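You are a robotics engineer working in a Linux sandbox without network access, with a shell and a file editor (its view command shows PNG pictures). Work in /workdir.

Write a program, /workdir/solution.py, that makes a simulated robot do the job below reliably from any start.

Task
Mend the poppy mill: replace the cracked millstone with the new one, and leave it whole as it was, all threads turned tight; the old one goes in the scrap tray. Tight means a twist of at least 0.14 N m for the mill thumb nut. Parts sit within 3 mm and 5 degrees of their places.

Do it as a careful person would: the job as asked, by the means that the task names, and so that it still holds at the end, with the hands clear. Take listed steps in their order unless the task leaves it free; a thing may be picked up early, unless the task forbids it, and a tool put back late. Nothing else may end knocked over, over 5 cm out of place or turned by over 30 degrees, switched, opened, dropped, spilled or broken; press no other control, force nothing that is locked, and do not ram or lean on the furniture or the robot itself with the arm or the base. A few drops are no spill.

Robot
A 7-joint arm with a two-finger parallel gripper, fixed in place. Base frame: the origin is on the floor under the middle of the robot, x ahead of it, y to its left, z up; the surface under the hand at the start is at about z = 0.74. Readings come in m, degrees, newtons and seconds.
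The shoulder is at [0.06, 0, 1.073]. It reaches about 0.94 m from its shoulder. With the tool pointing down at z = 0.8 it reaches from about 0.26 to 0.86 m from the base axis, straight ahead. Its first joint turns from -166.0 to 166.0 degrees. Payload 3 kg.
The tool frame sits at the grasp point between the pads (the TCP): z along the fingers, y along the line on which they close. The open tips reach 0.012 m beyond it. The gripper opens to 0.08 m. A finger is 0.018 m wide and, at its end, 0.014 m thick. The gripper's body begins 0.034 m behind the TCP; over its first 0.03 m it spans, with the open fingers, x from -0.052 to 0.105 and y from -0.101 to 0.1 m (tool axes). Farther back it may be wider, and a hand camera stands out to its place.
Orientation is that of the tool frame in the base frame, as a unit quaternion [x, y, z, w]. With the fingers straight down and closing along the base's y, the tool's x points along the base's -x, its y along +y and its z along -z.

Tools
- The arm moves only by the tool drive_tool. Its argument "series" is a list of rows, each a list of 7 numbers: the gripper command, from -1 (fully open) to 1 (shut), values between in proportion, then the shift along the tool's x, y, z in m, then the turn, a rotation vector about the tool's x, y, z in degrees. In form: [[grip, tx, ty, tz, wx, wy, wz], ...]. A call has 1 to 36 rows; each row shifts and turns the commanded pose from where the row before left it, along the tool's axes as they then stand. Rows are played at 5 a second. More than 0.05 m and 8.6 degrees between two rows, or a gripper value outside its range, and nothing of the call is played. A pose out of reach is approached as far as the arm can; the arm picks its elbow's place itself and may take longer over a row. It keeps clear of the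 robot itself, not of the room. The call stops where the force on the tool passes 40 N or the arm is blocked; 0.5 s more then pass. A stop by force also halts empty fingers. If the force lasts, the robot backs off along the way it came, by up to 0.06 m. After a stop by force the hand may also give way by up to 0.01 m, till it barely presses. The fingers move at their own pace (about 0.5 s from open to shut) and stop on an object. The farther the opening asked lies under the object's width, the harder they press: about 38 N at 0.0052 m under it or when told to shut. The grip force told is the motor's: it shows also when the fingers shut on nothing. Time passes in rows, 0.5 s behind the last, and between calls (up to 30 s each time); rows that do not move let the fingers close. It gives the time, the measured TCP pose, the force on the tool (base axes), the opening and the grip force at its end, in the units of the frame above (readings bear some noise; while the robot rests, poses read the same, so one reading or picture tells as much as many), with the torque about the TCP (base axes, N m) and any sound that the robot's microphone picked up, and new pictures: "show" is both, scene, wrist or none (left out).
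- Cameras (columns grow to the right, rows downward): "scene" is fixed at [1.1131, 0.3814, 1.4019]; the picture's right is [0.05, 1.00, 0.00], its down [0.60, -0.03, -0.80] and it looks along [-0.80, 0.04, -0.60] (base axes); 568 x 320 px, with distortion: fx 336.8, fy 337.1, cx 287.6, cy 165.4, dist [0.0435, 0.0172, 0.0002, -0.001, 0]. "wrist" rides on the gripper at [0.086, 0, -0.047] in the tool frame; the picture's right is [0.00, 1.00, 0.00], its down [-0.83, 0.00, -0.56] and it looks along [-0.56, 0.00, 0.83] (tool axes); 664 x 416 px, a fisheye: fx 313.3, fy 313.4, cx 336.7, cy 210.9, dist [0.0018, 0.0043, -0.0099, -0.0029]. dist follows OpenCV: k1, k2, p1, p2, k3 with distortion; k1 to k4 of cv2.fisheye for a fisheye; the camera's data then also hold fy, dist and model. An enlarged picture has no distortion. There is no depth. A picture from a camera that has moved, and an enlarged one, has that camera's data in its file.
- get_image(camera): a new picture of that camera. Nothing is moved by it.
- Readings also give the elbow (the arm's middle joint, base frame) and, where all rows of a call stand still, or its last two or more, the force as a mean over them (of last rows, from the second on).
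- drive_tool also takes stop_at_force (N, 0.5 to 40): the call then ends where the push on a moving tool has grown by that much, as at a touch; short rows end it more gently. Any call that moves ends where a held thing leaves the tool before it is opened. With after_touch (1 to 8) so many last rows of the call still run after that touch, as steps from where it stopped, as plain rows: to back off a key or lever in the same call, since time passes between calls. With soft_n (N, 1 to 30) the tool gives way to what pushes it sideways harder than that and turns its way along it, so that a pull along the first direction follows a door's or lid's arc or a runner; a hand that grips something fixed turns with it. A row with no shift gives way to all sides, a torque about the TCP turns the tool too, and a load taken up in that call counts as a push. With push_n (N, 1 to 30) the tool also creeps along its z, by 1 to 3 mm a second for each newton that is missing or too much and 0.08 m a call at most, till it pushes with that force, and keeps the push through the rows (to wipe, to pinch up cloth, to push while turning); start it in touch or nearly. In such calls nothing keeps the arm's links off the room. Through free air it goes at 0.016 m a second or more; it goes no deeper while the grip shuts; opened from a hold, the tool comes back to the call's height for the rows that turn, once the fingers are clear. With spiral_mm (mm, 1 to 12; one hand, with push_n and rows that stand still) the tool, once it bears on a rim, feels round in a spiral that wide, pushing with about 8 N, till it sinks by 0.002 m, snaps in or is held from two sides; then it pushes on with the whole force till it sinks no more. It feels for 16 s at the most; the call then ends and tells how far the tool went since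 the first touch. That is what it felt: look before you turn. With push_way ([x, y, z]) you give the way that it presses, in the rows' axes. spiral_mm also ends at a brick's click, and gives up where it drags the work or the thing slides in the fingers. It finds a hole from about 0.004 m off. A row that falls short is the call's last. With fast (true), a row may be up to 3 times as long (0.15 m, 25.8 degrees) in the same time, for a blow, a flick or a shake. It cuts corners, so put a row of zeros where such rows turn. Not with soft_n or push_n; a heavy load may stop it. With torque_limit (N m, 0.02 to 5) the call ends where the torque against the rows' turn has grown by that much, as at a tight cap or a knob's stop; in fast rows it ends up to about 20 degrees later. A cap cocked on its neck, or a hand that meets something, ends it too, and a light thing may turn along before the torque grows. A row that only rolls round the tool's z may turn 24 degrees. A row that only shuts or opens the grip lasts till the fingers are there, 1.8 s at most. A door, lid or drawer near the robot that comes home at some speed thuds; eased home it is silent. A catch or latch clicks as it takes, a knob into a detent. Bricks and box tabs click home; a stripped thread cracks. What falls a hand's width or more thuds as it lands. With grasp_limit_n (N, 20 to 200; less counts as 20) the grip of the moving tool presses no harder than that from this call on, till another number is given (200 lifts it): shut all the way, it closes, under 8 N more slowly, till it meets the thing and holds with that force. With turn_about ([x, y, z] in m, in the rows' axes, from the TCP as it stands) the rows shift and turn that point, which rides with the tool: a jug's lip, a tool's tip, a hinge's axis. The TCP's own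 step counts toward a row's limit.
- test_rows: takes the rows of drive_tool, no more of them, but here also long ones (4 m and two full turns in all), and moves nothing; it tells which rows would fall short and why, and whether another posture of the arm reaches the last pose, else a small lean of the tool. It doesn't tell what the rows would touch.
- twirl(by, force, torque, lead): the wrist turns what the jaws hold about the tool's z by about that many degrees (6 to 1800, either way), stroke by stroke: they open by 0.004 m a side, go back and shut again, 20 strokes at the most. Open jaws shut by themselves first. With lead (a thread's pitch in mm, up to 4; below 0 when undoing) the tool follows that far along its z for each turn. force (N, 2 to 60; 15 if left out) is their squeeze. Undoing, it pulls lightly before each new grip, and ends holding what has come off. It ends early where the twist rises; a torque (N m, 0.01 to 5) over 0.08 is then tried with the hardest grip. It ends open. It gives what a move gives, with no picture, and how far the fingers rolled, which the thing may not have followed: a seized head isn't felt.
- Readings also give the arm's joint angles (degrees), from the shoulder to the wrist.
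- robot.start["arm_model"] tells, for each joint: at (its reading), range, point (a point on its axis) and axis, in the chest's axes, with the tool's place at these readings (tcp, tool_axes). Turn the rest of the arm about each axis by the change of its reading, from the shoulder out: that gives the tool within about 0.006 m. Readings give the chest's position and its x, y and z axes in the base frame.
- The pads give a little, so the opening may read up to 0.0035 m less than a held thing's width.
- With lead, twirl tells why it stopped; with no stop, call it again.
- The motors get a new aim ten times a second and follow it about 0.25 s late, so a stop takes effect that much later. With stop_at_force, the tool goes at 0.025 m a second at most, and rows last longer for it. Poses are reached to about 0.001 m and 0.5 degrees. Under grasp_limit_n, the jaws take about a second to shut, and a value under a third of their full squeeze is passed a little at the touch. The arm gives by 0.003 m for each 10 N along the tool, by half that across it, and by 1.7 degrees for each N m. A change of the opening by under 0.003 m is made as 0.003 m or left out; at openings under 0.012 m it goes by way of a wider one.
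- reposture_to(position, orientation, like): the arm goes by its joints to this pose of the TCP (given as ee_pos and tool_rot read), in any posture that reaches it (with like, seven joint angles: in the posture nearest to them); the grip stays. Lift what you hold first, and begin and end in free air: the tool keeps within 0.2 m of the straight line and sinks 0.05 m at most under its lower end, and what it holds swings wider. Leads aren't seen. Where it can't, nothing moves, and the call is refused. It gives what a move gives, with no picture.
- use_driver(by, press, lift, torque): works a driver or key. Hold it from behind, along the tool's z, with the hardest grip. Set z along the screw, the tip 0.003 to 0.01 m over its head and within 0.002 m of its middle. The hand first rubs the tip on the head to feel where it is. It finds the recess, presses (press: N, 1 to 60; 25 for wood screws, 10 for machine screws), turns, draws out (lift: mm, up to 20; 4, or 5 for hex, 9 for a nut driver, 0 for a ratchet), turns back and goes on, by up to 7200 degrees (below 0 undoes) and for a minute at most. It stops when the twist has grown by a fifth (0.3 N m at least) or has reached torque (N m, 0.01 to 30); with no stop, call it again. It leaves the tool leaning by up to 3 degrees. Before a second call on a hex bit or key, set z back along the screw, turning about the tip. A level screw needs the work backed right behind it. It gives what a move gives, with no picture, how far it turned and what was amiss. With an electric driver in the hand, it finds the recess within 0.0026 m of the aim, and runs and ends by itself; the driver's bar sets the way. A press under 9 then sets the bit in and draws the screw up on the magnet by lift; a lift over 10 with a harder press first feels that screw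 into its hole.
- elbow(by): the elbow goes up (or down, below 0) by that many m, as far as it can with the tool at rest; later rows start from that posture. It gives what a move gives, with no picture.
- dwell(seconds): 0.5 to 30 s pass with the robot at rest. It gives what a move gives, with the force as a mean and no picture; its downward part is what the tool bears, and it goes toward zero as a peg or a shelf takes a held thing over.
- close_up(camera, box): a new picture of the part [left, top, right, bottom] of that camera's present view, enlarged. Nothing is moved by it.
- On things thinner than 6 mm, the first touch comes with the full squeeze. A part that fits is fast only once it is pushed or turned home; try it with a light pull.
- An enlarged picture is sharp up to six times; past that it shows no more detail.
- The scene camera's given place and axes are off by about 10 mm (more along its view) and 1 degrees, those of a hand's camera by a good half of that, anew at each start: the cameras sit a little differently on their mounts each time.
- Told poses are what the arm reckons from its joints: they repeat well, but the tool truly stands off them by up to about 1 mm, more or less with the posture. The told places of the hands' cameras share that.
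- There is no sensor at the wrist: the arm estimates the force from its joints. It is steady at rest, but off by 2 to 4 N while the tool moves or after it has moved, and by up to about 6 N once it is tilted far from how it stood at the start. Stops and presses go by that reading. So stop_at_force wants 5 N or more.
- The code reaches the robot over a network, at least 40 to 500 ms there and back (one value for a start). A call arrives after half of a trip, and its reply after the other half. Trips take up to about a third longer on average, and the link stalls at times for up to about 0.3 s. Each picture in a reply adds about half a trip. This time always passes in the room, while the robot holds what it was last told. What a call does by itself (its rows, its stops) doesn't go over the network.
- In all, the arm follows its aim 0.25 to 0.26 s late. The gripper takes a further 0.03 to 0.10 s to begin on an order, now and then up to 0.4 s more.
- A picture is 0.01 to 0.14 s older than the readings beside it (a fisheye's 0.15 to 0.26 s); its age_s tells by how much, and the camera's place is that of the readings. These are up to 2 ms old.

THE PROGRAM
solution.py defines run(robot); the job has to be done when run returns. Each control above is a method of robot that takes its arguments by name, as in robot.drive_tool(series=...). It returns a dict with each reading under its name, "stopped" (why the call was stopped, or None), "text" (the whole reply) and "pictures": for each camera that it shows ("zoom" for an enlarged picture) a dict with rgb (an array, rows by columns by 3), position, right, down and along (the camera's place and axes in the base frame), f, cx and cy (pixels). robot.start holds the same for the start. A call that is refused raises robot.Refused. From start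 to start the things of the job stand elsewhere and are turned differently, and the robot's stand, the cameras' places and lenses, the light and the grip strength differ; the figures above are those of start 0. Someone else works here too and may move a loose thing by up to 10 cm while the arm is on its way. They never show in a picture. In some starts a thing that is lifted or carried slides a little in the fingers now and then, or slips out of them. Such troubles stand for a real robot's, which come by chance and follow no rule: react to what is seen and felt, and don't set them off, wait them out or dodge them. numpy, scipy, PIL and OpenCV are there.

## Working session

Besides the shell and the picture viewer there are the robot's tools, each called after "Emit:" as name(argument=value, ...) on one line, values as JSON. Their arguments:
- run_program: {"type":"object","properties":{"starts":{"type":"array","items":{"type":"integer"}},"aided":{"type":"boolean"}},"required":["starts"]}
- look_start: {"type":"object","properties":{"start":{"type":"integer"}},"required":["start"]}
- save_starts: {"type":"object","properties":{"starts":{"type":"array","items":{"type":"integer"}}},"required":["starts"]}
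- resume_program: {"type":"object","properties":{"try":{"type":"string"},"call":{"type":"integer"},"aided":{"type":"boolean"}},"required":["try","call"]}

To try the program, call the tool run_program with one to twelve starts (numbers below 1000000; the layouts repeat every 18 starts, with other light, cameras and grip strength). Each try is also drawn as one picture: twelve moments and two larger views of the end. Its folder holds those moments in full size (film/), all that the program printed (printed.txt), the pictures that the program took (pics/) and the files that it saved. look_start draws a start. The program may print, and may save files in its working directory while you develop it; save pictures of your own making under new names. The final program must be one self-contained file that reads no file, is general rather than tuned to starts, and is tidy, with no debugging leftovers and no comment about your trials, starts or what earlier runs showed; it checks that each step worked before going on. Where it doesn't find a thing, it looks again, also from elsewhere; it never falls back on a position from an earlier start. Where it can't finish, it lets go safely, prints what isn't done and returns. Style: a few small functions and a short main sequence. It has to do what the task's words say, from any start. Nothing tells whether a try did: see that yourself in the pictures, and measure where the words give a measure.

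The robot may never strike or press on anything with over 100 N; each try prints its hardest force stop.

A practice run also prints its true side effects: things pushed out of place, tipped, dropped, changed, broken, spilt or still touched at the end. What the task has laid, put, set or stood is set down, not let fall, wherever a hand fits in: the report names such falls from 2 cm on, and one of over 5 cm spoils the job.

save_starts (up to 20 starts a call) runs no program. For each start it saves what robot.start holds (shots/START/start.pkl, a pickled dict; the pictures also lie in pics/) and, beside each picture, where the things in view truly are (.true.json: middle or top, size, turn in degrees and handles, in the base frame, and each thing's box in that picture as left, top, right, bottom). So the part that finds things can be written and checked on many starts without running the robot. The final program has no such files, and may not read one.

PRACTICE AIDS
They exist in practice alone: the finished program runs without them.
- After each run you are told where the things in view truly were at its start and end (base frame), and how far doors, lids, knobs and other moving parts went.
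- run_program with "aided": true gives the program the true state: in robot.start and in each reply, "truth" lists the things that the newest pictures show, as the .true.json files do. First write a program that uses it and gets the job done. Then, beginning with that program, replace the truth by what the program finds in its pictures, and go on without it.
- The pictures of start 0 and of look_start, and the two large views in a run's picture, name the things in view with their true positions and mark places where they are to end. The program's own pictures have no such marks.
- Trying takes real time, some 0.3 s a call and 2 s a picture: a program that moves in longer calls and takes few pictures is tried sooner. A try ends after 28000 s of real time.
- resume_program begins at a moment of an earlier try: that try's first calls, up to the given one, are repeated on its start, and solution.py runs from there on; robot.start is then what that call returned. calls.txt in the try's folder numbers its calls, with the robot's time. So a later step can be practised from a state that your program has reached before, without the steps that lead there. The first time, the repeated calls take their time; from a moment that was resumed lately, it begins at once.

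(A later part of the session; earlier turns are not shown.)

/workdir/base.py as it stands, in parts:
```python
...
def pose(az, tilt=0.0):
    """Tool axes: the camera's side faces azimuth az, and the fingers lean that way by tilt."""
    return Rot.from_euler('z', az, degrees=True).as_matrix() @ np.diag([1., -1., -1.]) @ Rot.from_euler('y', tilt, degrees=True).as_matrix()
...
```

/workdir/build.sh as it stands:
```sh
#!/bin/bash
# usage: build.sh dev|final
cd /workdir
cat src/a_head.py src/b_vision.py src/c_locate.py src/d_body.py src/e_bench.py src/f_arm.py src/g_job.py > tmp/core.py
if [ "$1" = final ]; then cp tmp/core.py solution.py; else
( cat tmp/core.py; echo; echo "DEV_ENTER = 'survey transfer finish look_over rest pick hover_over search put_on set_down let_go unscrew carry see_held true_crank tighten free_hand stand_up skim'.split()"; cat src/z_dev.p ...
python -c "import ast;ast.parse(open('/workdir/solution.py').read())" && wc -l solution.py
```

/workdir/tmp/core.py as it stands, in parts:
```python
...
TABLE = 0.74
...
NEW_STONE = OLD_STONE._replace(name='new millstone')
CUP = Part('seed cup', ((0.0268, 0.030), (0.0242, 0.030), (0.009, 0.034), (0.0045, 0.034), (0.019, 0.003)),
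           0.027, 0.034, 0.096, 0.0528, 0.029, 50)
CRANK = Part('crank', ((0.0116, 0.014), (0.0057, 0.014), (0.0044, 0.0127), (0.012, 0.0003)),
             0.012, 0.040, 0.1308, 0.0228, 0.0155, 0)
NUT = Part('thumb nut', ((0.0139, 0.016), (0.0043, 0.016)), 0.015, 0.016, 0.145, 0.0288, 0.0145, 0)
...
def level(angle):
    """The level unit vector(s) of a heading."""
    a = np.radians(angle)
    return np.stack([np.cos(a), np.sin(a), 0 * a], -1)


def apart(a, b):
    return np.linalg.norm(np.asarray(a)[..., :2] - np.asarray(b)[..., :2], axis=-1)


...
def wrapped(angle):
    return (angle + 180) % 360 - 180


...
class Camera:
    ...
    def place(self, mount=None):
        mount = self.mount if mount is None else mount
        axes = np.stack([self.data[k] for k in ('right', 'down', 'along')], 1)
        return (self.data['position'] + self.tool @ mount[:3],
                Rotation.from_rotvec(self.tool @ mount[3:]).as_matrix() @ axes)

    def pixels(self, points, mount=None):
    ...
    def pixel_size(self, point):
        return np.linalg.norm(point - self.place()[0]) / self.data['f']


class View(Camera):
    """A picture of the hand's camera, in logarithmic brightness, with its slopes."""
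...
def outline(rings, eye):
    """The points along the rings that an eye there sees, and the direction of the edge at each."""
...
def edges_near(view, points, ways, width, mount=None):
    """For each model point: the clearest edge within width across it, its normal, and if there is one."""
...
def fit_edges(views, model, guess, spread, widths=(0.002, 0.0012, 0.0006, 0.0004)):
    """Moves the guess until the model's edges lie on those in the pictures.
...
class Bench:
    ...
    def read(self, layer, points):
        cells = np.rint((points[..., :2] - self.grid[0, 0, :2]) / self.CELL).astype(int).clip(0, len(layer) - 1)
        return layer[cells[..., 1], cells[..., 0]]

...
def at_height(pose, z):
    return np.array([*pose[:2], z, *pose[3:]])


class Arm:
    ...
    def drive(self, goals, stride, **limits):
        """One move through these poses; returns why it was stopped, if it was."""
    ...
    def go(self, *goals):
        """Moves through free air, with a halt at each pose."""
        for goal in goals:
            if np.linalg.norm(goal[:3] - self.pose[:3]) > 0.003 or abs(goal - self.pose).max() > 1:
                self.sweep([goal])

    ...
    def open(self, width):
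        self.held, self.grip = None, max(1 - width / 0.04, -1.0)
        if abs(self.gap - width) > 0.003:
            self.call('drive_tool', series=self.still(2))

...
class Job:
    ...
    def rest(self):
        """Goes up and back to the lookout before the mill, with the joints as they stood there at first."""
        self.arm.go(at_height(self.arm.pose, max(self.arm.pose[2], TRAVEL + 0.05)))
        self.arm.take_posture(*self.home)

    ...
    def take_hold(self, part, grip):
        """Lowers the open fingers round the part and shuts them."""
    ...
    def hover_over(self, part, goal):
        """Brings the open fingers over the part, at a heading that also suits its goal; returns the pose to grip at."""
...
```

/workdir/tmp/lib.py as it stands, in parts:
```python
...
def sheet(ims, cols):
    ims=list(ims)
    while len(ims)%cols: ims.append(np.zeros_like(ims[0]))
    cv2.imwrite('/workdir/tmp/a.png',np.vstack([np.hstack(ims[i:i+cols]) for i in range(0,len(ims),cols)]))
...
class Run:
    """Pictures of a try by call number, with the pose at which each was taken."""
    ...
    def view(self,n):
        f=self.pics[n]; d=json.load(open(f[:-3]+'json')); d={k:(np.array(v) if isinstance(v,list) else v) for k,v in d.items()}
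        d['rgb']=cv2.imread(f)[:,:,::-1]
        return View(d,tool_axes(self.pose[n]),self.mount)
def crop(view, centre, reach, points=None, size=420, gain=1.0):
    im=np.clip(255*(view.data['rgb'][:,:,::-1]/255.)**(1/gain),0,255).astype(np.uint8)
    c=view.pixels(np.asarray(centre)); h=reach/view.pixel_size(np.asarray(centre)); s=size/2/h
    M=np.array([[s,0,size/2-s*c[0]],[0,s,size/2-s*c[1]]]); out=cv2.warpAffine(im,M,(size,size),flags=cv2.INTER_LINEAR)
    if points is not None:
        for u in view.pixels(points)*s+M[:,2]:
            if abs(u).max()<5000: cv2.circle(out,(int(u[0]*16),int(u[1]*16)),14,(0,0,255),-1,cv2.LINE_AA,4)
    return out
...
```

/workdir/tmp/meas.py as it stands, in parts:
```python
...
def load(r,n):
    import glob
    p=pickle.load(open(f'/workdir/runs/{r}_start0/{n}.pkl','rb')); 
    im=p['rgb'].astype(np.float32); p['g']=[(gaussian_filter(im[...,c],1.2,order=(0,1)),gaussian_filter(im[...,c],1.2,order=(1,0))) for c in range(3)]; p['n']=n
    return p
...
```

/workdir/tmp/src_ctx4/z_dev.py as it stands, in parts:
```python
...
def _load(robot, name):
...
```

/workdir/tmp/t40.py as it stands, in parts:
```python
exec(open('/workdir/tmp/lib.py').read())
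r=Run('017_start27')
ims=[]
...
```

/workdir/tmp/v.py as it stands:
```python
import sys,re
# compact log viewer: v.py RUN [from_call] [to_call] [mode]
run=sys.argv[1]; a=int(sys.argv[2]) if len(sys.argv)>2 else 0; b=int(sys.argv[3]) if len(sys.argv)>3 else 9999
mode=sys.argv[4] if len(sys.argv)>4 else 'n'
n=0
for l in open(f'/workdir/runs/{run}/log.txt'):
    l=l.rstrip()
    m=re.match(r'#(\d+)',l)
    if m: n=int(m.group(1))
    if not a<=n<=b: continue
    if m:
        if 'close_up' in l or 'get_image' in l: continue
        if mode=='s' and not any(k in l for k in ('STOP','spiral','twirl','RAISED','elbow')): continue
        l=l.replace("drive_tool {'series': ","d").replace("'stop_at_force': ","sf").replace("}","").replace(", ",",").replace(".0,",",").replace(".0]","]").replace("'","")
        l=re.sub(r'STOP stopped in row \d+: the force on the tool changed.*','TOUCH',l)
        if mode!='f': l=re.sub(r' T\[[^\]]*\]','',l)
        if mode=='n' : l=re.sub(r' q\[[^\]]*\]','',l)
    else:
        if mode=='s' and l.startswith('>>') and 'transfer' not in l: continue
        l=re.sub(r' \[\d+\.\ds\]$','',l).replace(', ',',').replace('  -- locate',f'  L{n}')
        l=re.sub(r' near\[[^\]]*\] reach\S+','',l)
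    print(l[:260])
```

Emit:
resume_program(try="017_start21", call=138, aided=true)

```text
start 21: the program ran to its end; ended at 702 s after 104 calls; force stops 0; side effects: none; picture: runs/018_start21/film.png
truly, at the start (base frame, m): poppy mill middle [0.601, 0.2, 0.82], turned -41.0 degrees; new millstone middle [0.361, 0.413, 0.765], turned -10.0 degrees; brass seed cup middle [0.601, 0.2, 0.853], turned -41.0 degrees; mill crank middle [0.631, 0.188, 0.889], turned -21.0 degrees; mill thumb nut middle [0.601, 0.2, 0.893], turned -41.0 degrees; cracked millstone middle [0.601, 0.2, 0.815], turned -41.0 degrees; scrap top [0.778, -0.013, 0.744], turned -43.0 degrees
truly, at the end (base frame, m): poppy mill middle [0.601, 0.2, 0.82], turned -41.0 degrees; new millstone middle [0.67, -0.063, 0.772], turned 34.0 degrees; brass seed cup middle [0.619, 0.044, 0.757], turned 156.0 degrees; mill crank middle [0.447, 0.253, 0.752], turned 168.0 degrees; mill thumb nut middle [0.503, 0.095, 0.754], turned -107.0 degrees; cracked millstone middle [0.782, -0.016, 0.765], turned -142.0 degrees; scrap top [0.781, -0.012, 0.744], turned -44.0 degrees; scrap tray middle [0.781, -0.012, 0.751], turned -44.0 degrees
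truly, parts that move: sliding patio door slides from 0 (shut) to 950 (open) mm: 950 at the start, 950 to 950 on the way, 950 at the end
thumb nut ([0.503, 0.095, 0.754], 90)
crank ([0.447, 0.253, 0.752], 87)
seed cup ([0.619, 0.044, 0.757], 0)
new millstone ([0.67, -0.063, 0.772], 17)
```

```bash
cd /workdir && grep -h "FELL\|TROUBLE\|thud" runs/018_start21/log.txt | cut -c1-220; cat > tmp/t41.py <<'P'
exec(open('/workdir/tmp/lib.py').read())
ims=[]
for run in sys.argv[1:]:
  for name,t,views in pickle.load(open(f'/workdir/runs/{run}/fallen.pkl','rb')):
    for v in views[1:]:
        v=View(*v); im=crop(v,t['centre'],{'thumb nut':0.025,'seed cup':0.04}.get(name,0.06),size=400); cv2.putText(im,f"{t['tilt']}",(5,15),0,0.5,(255,255,255)); ims.append(im)
sheet(ims,3)
P
python tmp/t41.py 018_start21
```

```text
FELL {'name': 'mill thumb nut', 'centre': [0.503, 0.095, 0.754], 'size': [0.03, 0.03, 0.016], 'yaw': -107.0, 'tilt': 90, 'foot_top_z': [0.736, 0.773]}
FELL {'name': 'mill crank', 'centre': [0.447, 0.253, 0.752], 'size': [0.087, 0.024, 0.04], 'yaw': 168.0, 'tilt': 87, 'foot_top_z': [0.737, 0.767]}
FELL {'name': 'brass seed cup', 'centre': [0.619, 0.044, 0.757], 'size': [0.054, 0.054, 0.034], 'yaw': 156.0, 'tilt': 0, 'foot_top_z': [0.74, 0.774]}
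FELL {'name': 'new millstone', 'centre': [0.67, -0.063, 0.772], 'size': [0.088, 0.088, 0.042], 'yaw': 34.0, 'tilt': 17, 'foot_top_z': [0.737, 0.807]}
```

View /workdir/tmp/a.png

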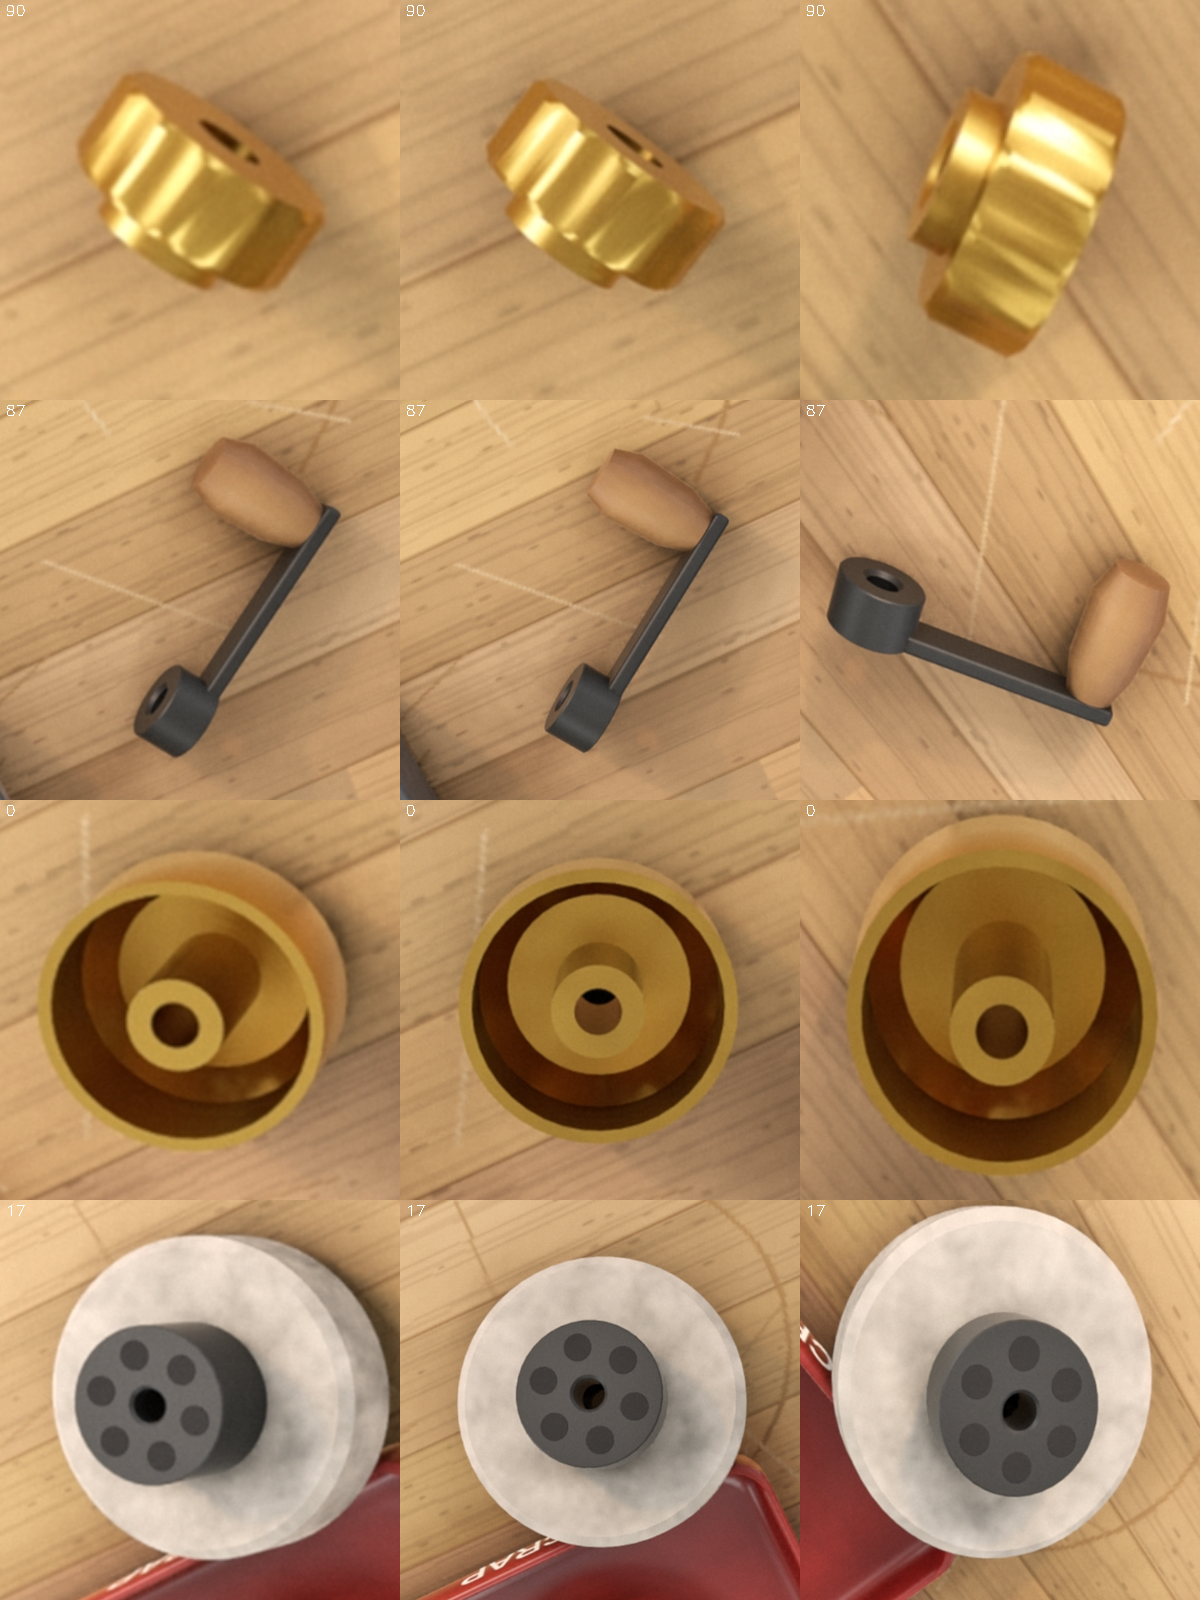

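```bash
cd /workdir
cat > tmp/fall.py <<'P'
from scipy import spatial
LUMPS = {
 'thumb nut': (((0, 0.008, 0), (0, 0.008, 0.004)), ((0, 0.0139, 0.004), (0, 0.0148, 0.005), (0, 0.0148, 0.015), (0, 0.0139, 0.016))),
 'seed cup': (((0, 0.019, 0), (0, 0.027, 0.009), (0, 0.027, 0.030)), ((0, 0.009, 0.030), (0, 0.009, 0.034))),
 'new millstone': (((0, 0.044, 0), (0, 0.044, 0.0195), (0, 0.041, 0.0225)), ((0, 0.021, 0.0225), (0, 0.021, 0.042))),
 'crank': (((0, 0.012, 0), (0, 0.012, 0.014)), ((0, 0.006, 0), (0, 0.006, 0.005), (0.063, 0.006, 0), (0.063, 0.006, 0.005)),
           ((0.063, 0.0065, 0.005), (0.063, 0.0105, 0.014), (0.063, 0.011, 0.03), (0.063, 0.008, 0.04)))}


def clouds(part):
    """Points over each of the part's lumps."""
    return [np.vstack([[x, 0, h] + r * level(np.arange(0, 360, 10)) for x, r, h in lump]) for lump in LUMPS[part.name]]


def edges_of(part, foot, turn, view):
    """The points along the outline and the rings that the view shows of a part lying so, and the way of the edge at each."""
    lumps = [foot + turn.apply(cloud) for cloud in clouds(part)]
    hulls, lines = [spatial.ConvexHull(view.pixels(lump)) for lump in lumps], []
    for lump, hull in zip(lumps, hulls):
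        corners = np.append(hull.vertices, hull.vertices[0])
        along = np.cumsum([0, *apart(hull.points[corners[1:]], hull.points[corners[:-1]])]) * view.pixel_size(foot)
        line = np.transpose([np.interp(np.arange(0, along[-1], 0.0015), along, column) for column in lump[corners].T])
        lines.append([(line[1:] + line[:-1]) / 2, np.diff(line, axis=0) / 0.0015])
    points, ways = np.concatenate(lines, 1)
    free = np.all([(view.pixels(points) @ hull.equations[:, :2].T + hull.equations[:, 2]).max(1) > -1 for hull in hulls], 0)
    eye = turn.inv().apply(view.place()[0] - foot)
    rings = part.rings if eye[2] > 0 else [(LUMPS[part.name][0][0][1], 0), (0.005, 0)]
    on_rings, round_rings = outline(rings, [*eye[:2], abs(eye[2]) + part.height * (eye[2] < 0.05)] * np.ones(3))
    return np.vstack([points[free], foot + turn.apply(on_rings)]), np.vstack([ways[free], turn.apply(round_rings)])
P
cat > tmp/t42.py <<'P'
exec(open('/workdir/tmp/lib.py').read()); exec(open('/workdir/tmp/fall.py').read())
parts={p.name:p for p in (NEW_STONE,CUP,CRANK,NUT)}
D=pickle.load(open('/workdir/runs/018_start21/fallen.pkl','rb'))
r=Run('017_start27')
S=[(parts[n],t['centre'],[View(*v) for v in views[1:]]) for n,t,views in D[:2]]+[(CUP,[0.311,0.409,0.767],[r.view(126),r.view(141),r.view(165)])]
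ims=[]
for part,c,views in S:
    c=np.array(c); allp=np.vstack(clouds(part)); mid=(allp.min(0)+allp.max(0))/2
    best=None
    for t in (90,-90) if part is CRANK else (90,):
      for a in range(0,360,6):
        turn=Rotation.from_euler('ZX',[a,t],True); foot=c-turn.apply(mid)
        pts,ways=edges_of(part,foot,turn,views[0])
        _,_,ok=edges_near(views[0],pts,ways,0.002)
        v,share=fit_edges([views[0]],lambda v:(pts+v,ways,views[0].mount),[0,0,0],[.003,.003,0],(0.002,0.001)) if ok.mean()>0.5 else (0,0)
        if best is None or share>best[0]: best=(share,foot+v,turn,a,t)
    _,foot,turn,a,t=best
    for it in range(2):
      E=[edges_of(part,foot,turn,v) for v in views]
      pts,ways=E[0]
      def model(v):
        R=Rotation.from_rotvec(v[3:],True); return R.apply(pts-c)+c+v[:3],R.apply(ways),views[0].mount
      v,share=fit_edges([views[0]],model,np.zeros(6),[.003,.003,.0005,5,5,5]); R=Rotation.from_rotvec(v[3:],True); foot=R.apply(foot-c)+c+v[:3]; turn=R*turn
    print(part.name,a,t,best[0],share,v, turn.as_euler('ZXY',True))
    for v in views: ims.append(crop(v,c,{'thumb nut':0.022,'seed cup':0.04}.get(part.name,0.052),edges_of(part,foot,turn,v)[0],size=460))
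sheet(ims,3)
P
python tmp/t42.py
```

```text
thumb nut 252 90 0.7368421052631579 0.7368421052631579 [-0.   -0.    0.    0.   -0.03 -0.04] [-109.35   89.83    2.74]
crank 168 -90 0.47491638795986624 0.7449664429530202 [-0.    0.   -0.   -0.07 -0.24 -0.07] [-121.99  -85.17   70.07]
seed cup 162 90 0.4720812182741117 0.6446700507614214 [ 0.   -0.   -0.    0.08  0.6  -0.18] [ -83.29   87.31 -113.3 ]
```

View /workdir/tmp/a.png

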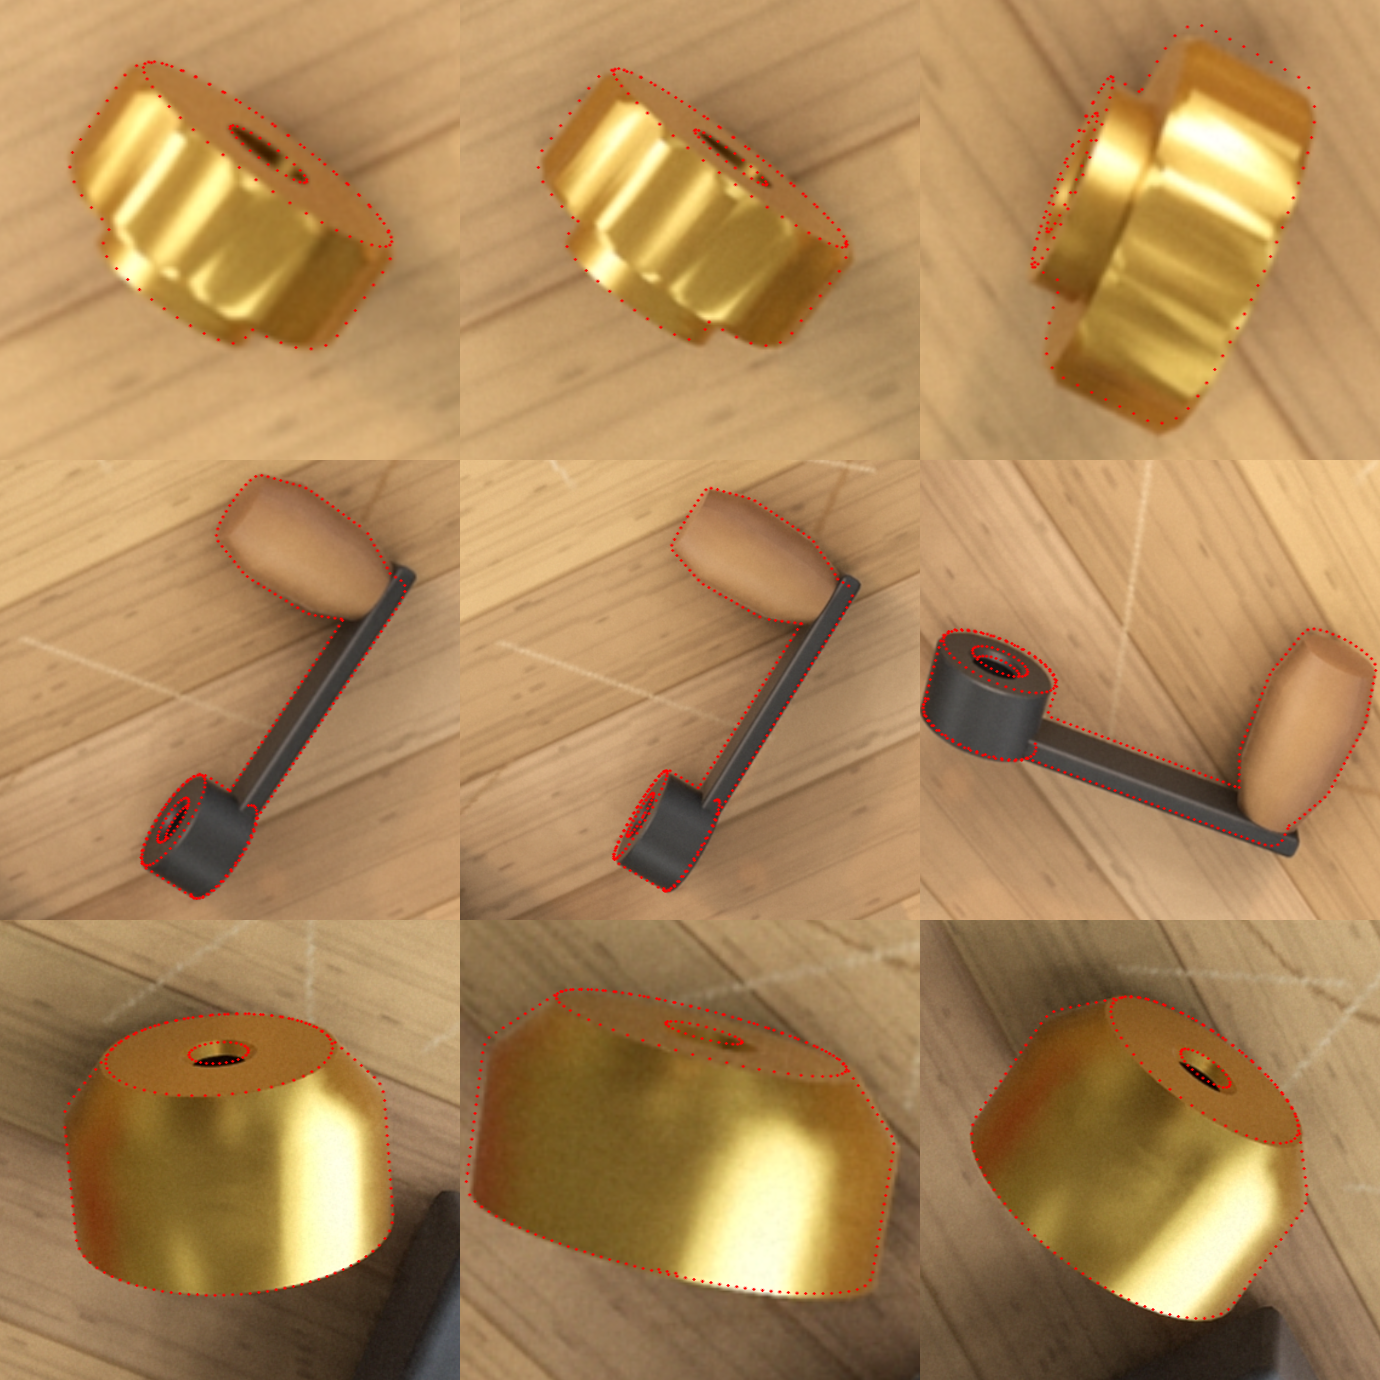

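```bash
cd /workdir && cat > tmp/x3.py <<'P'


def _run(robot):
    job = _load(robot, '/workdir/runs/017_start21/state_28.pkl')
    arm, bench = job.arm, job.bench
    job.rest()
    arm.open(0.04)
    spot = np.array([0.5, -0.03])
    for lean, head in ((-20, 180), (-25, 180), (-30, 180), (-35, 180), (45, 90), (50, 90), (55, 90), (60, 90), (65, 90)):
        h = arm.pose[3] + wrapped(head - arm.pose[3])
        arm.go(np.array([*spot, TABLE + 0.12, h, arm.pose[4]])); arm.go(np.array([*spot, TABLE + 0.07, h, lean]))
        t = arm.drive([at_height(arm.pose, TABLE + 0.005)], 0.002, stop_at_force=6)
        print(lean, round(arm.pose[2] - TABLE, 4), bool(t))
        arm.go(at_height(arm.pose, TABLE + 0.12))
    job.rest()
    job.take_hold(NUT, job.hover_over(NUT, 'table'))
    for k in range(8):
        arm.drive([at_height(arm.pose, arm.pose[2] + 0.0015 * (1 + k / 2))], 0.002)
        r = robot.dwell(seconds=0.5); t = robot.get_image(camera='scene')['truth']
        print(r['ee_pos'][2], r['wrist_force'][2], [x['foot_top_z'] for x in t if x['name'] == 'poppy mill'])
        if r['wrist_force'][2] < -30 or r['ee_pos'][2] > 0.91:
            break
P
./build.sh dev tmp/x3.py
```

```text
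1286 solution.py
```

Emit:
resume_program(try="017_start21", call=28, aided=true)

```text
start 21: the program ran to its end; ended at 87 s after 15 calls; force stops 0; side effects: none; picture: runs/019_start21/film.png
truly, at the start (base frame, m): poppy mill middle [0.601, 0.2, 0.82], turned -41.0 degrees; new millstone middle [0.361, 0.413, 0.765], turned -10.0 degrees; brass seed cup middle [0.601, 0.2, 0.853], turned -41.0 degrees; mill crank middle [0.631, 0.188, 0.889], turned -21.0 degrees; mill thumb nut middle [0.601, 0.2, 0.893], turned -41.0 degrees; cracked millstone middle [0.601, 0.2, 0.815], turned -41.0 degrees; scrap top [0.778, -0.013, 0.744], turned -43.0 degrees
truly, at the end (base frame, m): poppy mill middle [0.601, 0.2, 0.82], turned -41.0 degrees; new millstone middle [0.361, 0.413, 0.765], turned -10.0 degrees; brass seed cup middle [0.601, 0.2, 0.853], turned -41.0 degrees; mill crank middle [0.631, 0.188, 0.889], turned -21.0 degrees; mill thumb nut middle [0.601, 0.2, 0.893], turned -41.0 degrees; cracked millstone middle [0.601, 0.2, 0.815], turned -41.0 degrees; scrap top [0.778, -0.013, 0.744], turned -43.0 degrees; scrap tray middle [0.778, -0.013, 0.751], turned -43.0 degrees
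-20 0.0144 True
-25 0.0148 True
-30 0.0609 False
EXC <run_path>.Trouble: the arm did not get there (out of reach)
```

```bash
cd /workdir && python tmp/v.py 019_start21 0 20 f | cut -c1-220 | tail -14; sed -i 's/((-20, 180), (-25, 180), (-30, 180), (-35, 180), (45, 90)/((-30, 100), (-35, 100), (-40, 100), (45, 90)/' tmp/x3.py && ./build.sh dev tmp/x3.py
```

```text
  File "solution.py",line 1260,in run
    _run(_ROBOT[0])
    ~~~~^^^^^^^^^^^
  File "solution.py",line 1275,in _run
    arm.go(np.array([*spot,TABLE + 0.12,h,arm.pose[4]])); arm.go(np.array([*spot,TABLE + 0.07,h,lean]))
                                                             ~~~~~~^^^^^^^^^^^^^^^^^^^^^^^^^^^^^^^^^^^^^^^^^^
  File "solution.py",line 581,in go
    self.sweep([goal])
    ~~~~~~~~~~^^^^^^^^
  File "solution.py",line 575,in sweep
    raise Trouble(f'the arm did not get there ({stopped or "out of reach"})')
<run_path>.Trouble: the arm did not get there (out of reach)

END
1286 solution.py
```

Emit:
resume_program(try="017_start21", call=28, aided=true)

```text
start 21: the program ran to its end; ended at 191 s after 58 calls; force stops 0; side effects: none; picture: runs/020_start21/film.png
truly, at the start (base frame, m): poppy mill middle [0.601, 0.2, 0.82], turned -41.0 degrees; new millstone middle [0.361, 0.413, 0.765], turned -10.0 degrees; brass seed cup middle [0.601, 0.2, 0.853], turned -41.0 degrees; mill crank middle [0.631, 0.188, 0.889], turned -21.0 degrees; mill thumb nut middle [0.601, 0.2, 0.893], turned -41.0 degrees; cracked millstone middle [0.601, 0.2, 0.815], turned -41.0 degrees; scrap top [0.778, -0.013, 0.744], turned -43.0 degrees
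truly, at the end (base frame, m): poppy mill middle [0.601, 0.2, 0.82], turned -41.0 degrees; new millstone middle [0.361, 0.413, 0.765], turned -10.0 degrees; brass seed cup middle [0.601, 0.2, 0.853], turned -41.0 degrees; mill crank middle [0.632, 0.189, 0.889], turned -20.0 degrees; mill thumb nut middle [0.601, 0.2, 0.893], turned -41.0 degrees; cracked millstone middle [0.601, 0.2, 0.815], turned -41.0 degrees; scrap top [0.778, -0.013, 0.744], turned -43.0 degrees; poppy mill leaflet middle [0.788, 0.355, 0.873], turned -46.0 degrees; scrap tray middle [0.778, -0.013, 0.751], turned -43.0 degrees; small wooden tray middle [0.361, 0.413, 0.746], turned -10.0 degrees
-30 0.0147 True
-35 0.0151 True
-40 0.0226 True
45 0.0148 True
50 0.0148 True
55 0.0143 True
60 0.0137 True
65 0.0131 True
0.9 -1.9 [[0.74, 0.901]]
0.9001 -11.1 [[0.74, 0.901]]
0.9003 -17.2 [[0.74, 0.901]]
0.9045 -17.6 [[0.74, 0.901]]
0.9095 -17.8 [[0.74, 0.901]]
EXC <run_path>.Trouble: the thumb nut slipped out of the fingers
```

```bash
cd /workdir && python tmp/v.py 019_start21 0 20 f | grep "^#" | cut -c1-200 | tail -9; python tmp/v.py 020_start21 0 60 f | grep "TOUCH" | cut -c1-200; grep -h " q\[" runs/01[5-7]*/log.txt | sed -E 's/.* q\[([^]]*)\].*/\1/' | python -c "
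import sys,numpy as np
q=np.array([eval(l) for l in sys.stdin]); print(np.percentile(q,[0,1,50,99,100],axis=0).round())"
```

```text
#7 t66.7 d35,sf6 p[0.4992,-0.0301,0.7544] h-180.0 l-19.6 gap0.04 G0.0 F[-1.6,-1.4,3.5] T[0.14,-0.06,0.14] q[-11,30,7,154,4,-23,-9] TOUCH
#8 t68.7 d5 p[0.4991,-0.0297,0.8597] h180.0 l-19.8 gap0.04 G0.0 F[0.3,0.1,1.3] T[-0.01,0.07,0.08] q[-20,6,16,160,0,-6,-5]
#9 t70.4 d4 p[0.4999,-0.03,0.8101] h180.0 l-24.7 gap0.04 G0.1 F[-0.5,-1.5,0.9] T[0.02,-0.03,0.15] q[-14,20,10,159,3,-23,-8]
#10 t77.5 d35,sf6 p[0.5005,-0.0299,0.7548] h179.9 l-24.8 gap0.04 G0.1 F[0.3,-1.2,0.6] T[0.09,0.01,0.11] q[-13,32,8,155,3,-31,-9] TOUCH
#11 t79.4 d5 p[0.5006,-0.0305,0.8596] h180.0 l-25.0 gap0.04 G0.0 F[1.3,-1.3,-0.3] T[0.14,0,0.09] q[-18,8,13,162,-2,-15,-4]
#12 t81.2 d4 p[0.5,-0.0294,0.8099] h179.9 l-30.2 gap0.04 G0.0 F[-0.5,-1.4,0] T[0.13,0,0.18] q[-14,23,10,160,1,-33,-8]
#13 t83.8 d35,sf6 p[0.5018,-0.03,0.8009] h180.0 l-29.3 gap0.04 G0.0 F[1.1,-1.5,0.8] T[0.1,0.21,0.19] q[-12,24,6,159,-2,-32,-5]
#14 t85.5 d4 p[0.5012,-0.03,0.8599] h180.0 l-29.2 gap0.04 G0.0 F[-0.6,-0.2,0.8] T[-0.03,-0.04,0] q[-14,10,8,163,-4,-22,-2]
#15 t86.9 d4 p[0.5013,-0.03,0.8329] h180.0 l-32.2 gap0.04 G0.0 F[0.5,-1.2,1] T[0,0.05,0.12] q[-16,19,11,162,-0,-32,-7]
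#7 t67.4 d35,sf6 p[0.501,-0.0282,0.7547] h100.0 l-29.8 gap0.04 G0.0 F[-1,0,1.6] T[0.11,-0.18,0.17] q[60,42,-48,146,1,7,98] TOUCH
#10 t78.1 d35,sf6 p[0.5001,-0.0302,0.7551] h100.0 l-34.9 gap0.04 G0.0 F[0.3,-1.1,0.5] T[0.07,0.04,0.07] q[66,47,-51,146,5,9,99] TOUCH
#13 t87.9 d35,sf6 p[0.5006,-0.029,0.7626] h100.0 l-39.5 gap0.04 G0.1 F[0,-0.3,1.8] T[0.29,0.19,0.07] q[73,52,-54,146,9,12,99] TOUCH
#17 t102.3 d35,sf6 p[0.5001,-0.0293,0.7548] h89.9 l45.2 gap0.0398 G0.2 F[0.4,-4.2,1.4] T[0.14,-0.07,0.03] q[11,35,-27,131,71,64,16] TOUCH
#20 t113.1 d35,sf6 p[0.501,-0.0287,0.7548] h90.2 l50.2 gap0.04 G0.1 F[0.1,-3.2,2.3] T[-0.01,-0.1,-0.09] q[8,37,-26,129,72,70,14] TOUCH
#23 t124.1 d35,sf6 p[0.5006,-0.0311,0.7543] h89.8 l55.0 gap0.0398 G0.0 F[-0.9,-3.2,1.6] T[-0.06,-0.07,-0.22] q[5,39,-25,127,72,75,13] TOUCH
#26 t134.8 d35,sf6 p[0.5005,-0.0289,0.7537] h90.0 l60.2 gap0.04 G0.1 F[-1.4,-3.9,1.8] T[-0.05,-0.15,-0.24] q[2,41,-24,125,72,80,12] TOUCH
#29 t145.8 d35,sf6 p[0.4998,-0.0313,0.7531] h89.8 l65.1 gap0.0398 G0.0 F[-1.5,-4.1,2.5] T[-0.1,-0.07,-0.25] q[-1,43,-23,122,72,85,11] TOUCH
[[-102.  -63.  -48.   34. -148.    0. -209.]
 [ -64.  -22.  -23.   51. -135.    6. -204.]
 [  40.   21.   18.  117.   -7.   48.  -17.]
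 [  96.   66.  121.  153.  130.  107.   96.]
 [ 145.   86.  157.  160.  158.  124.  119.]]
```

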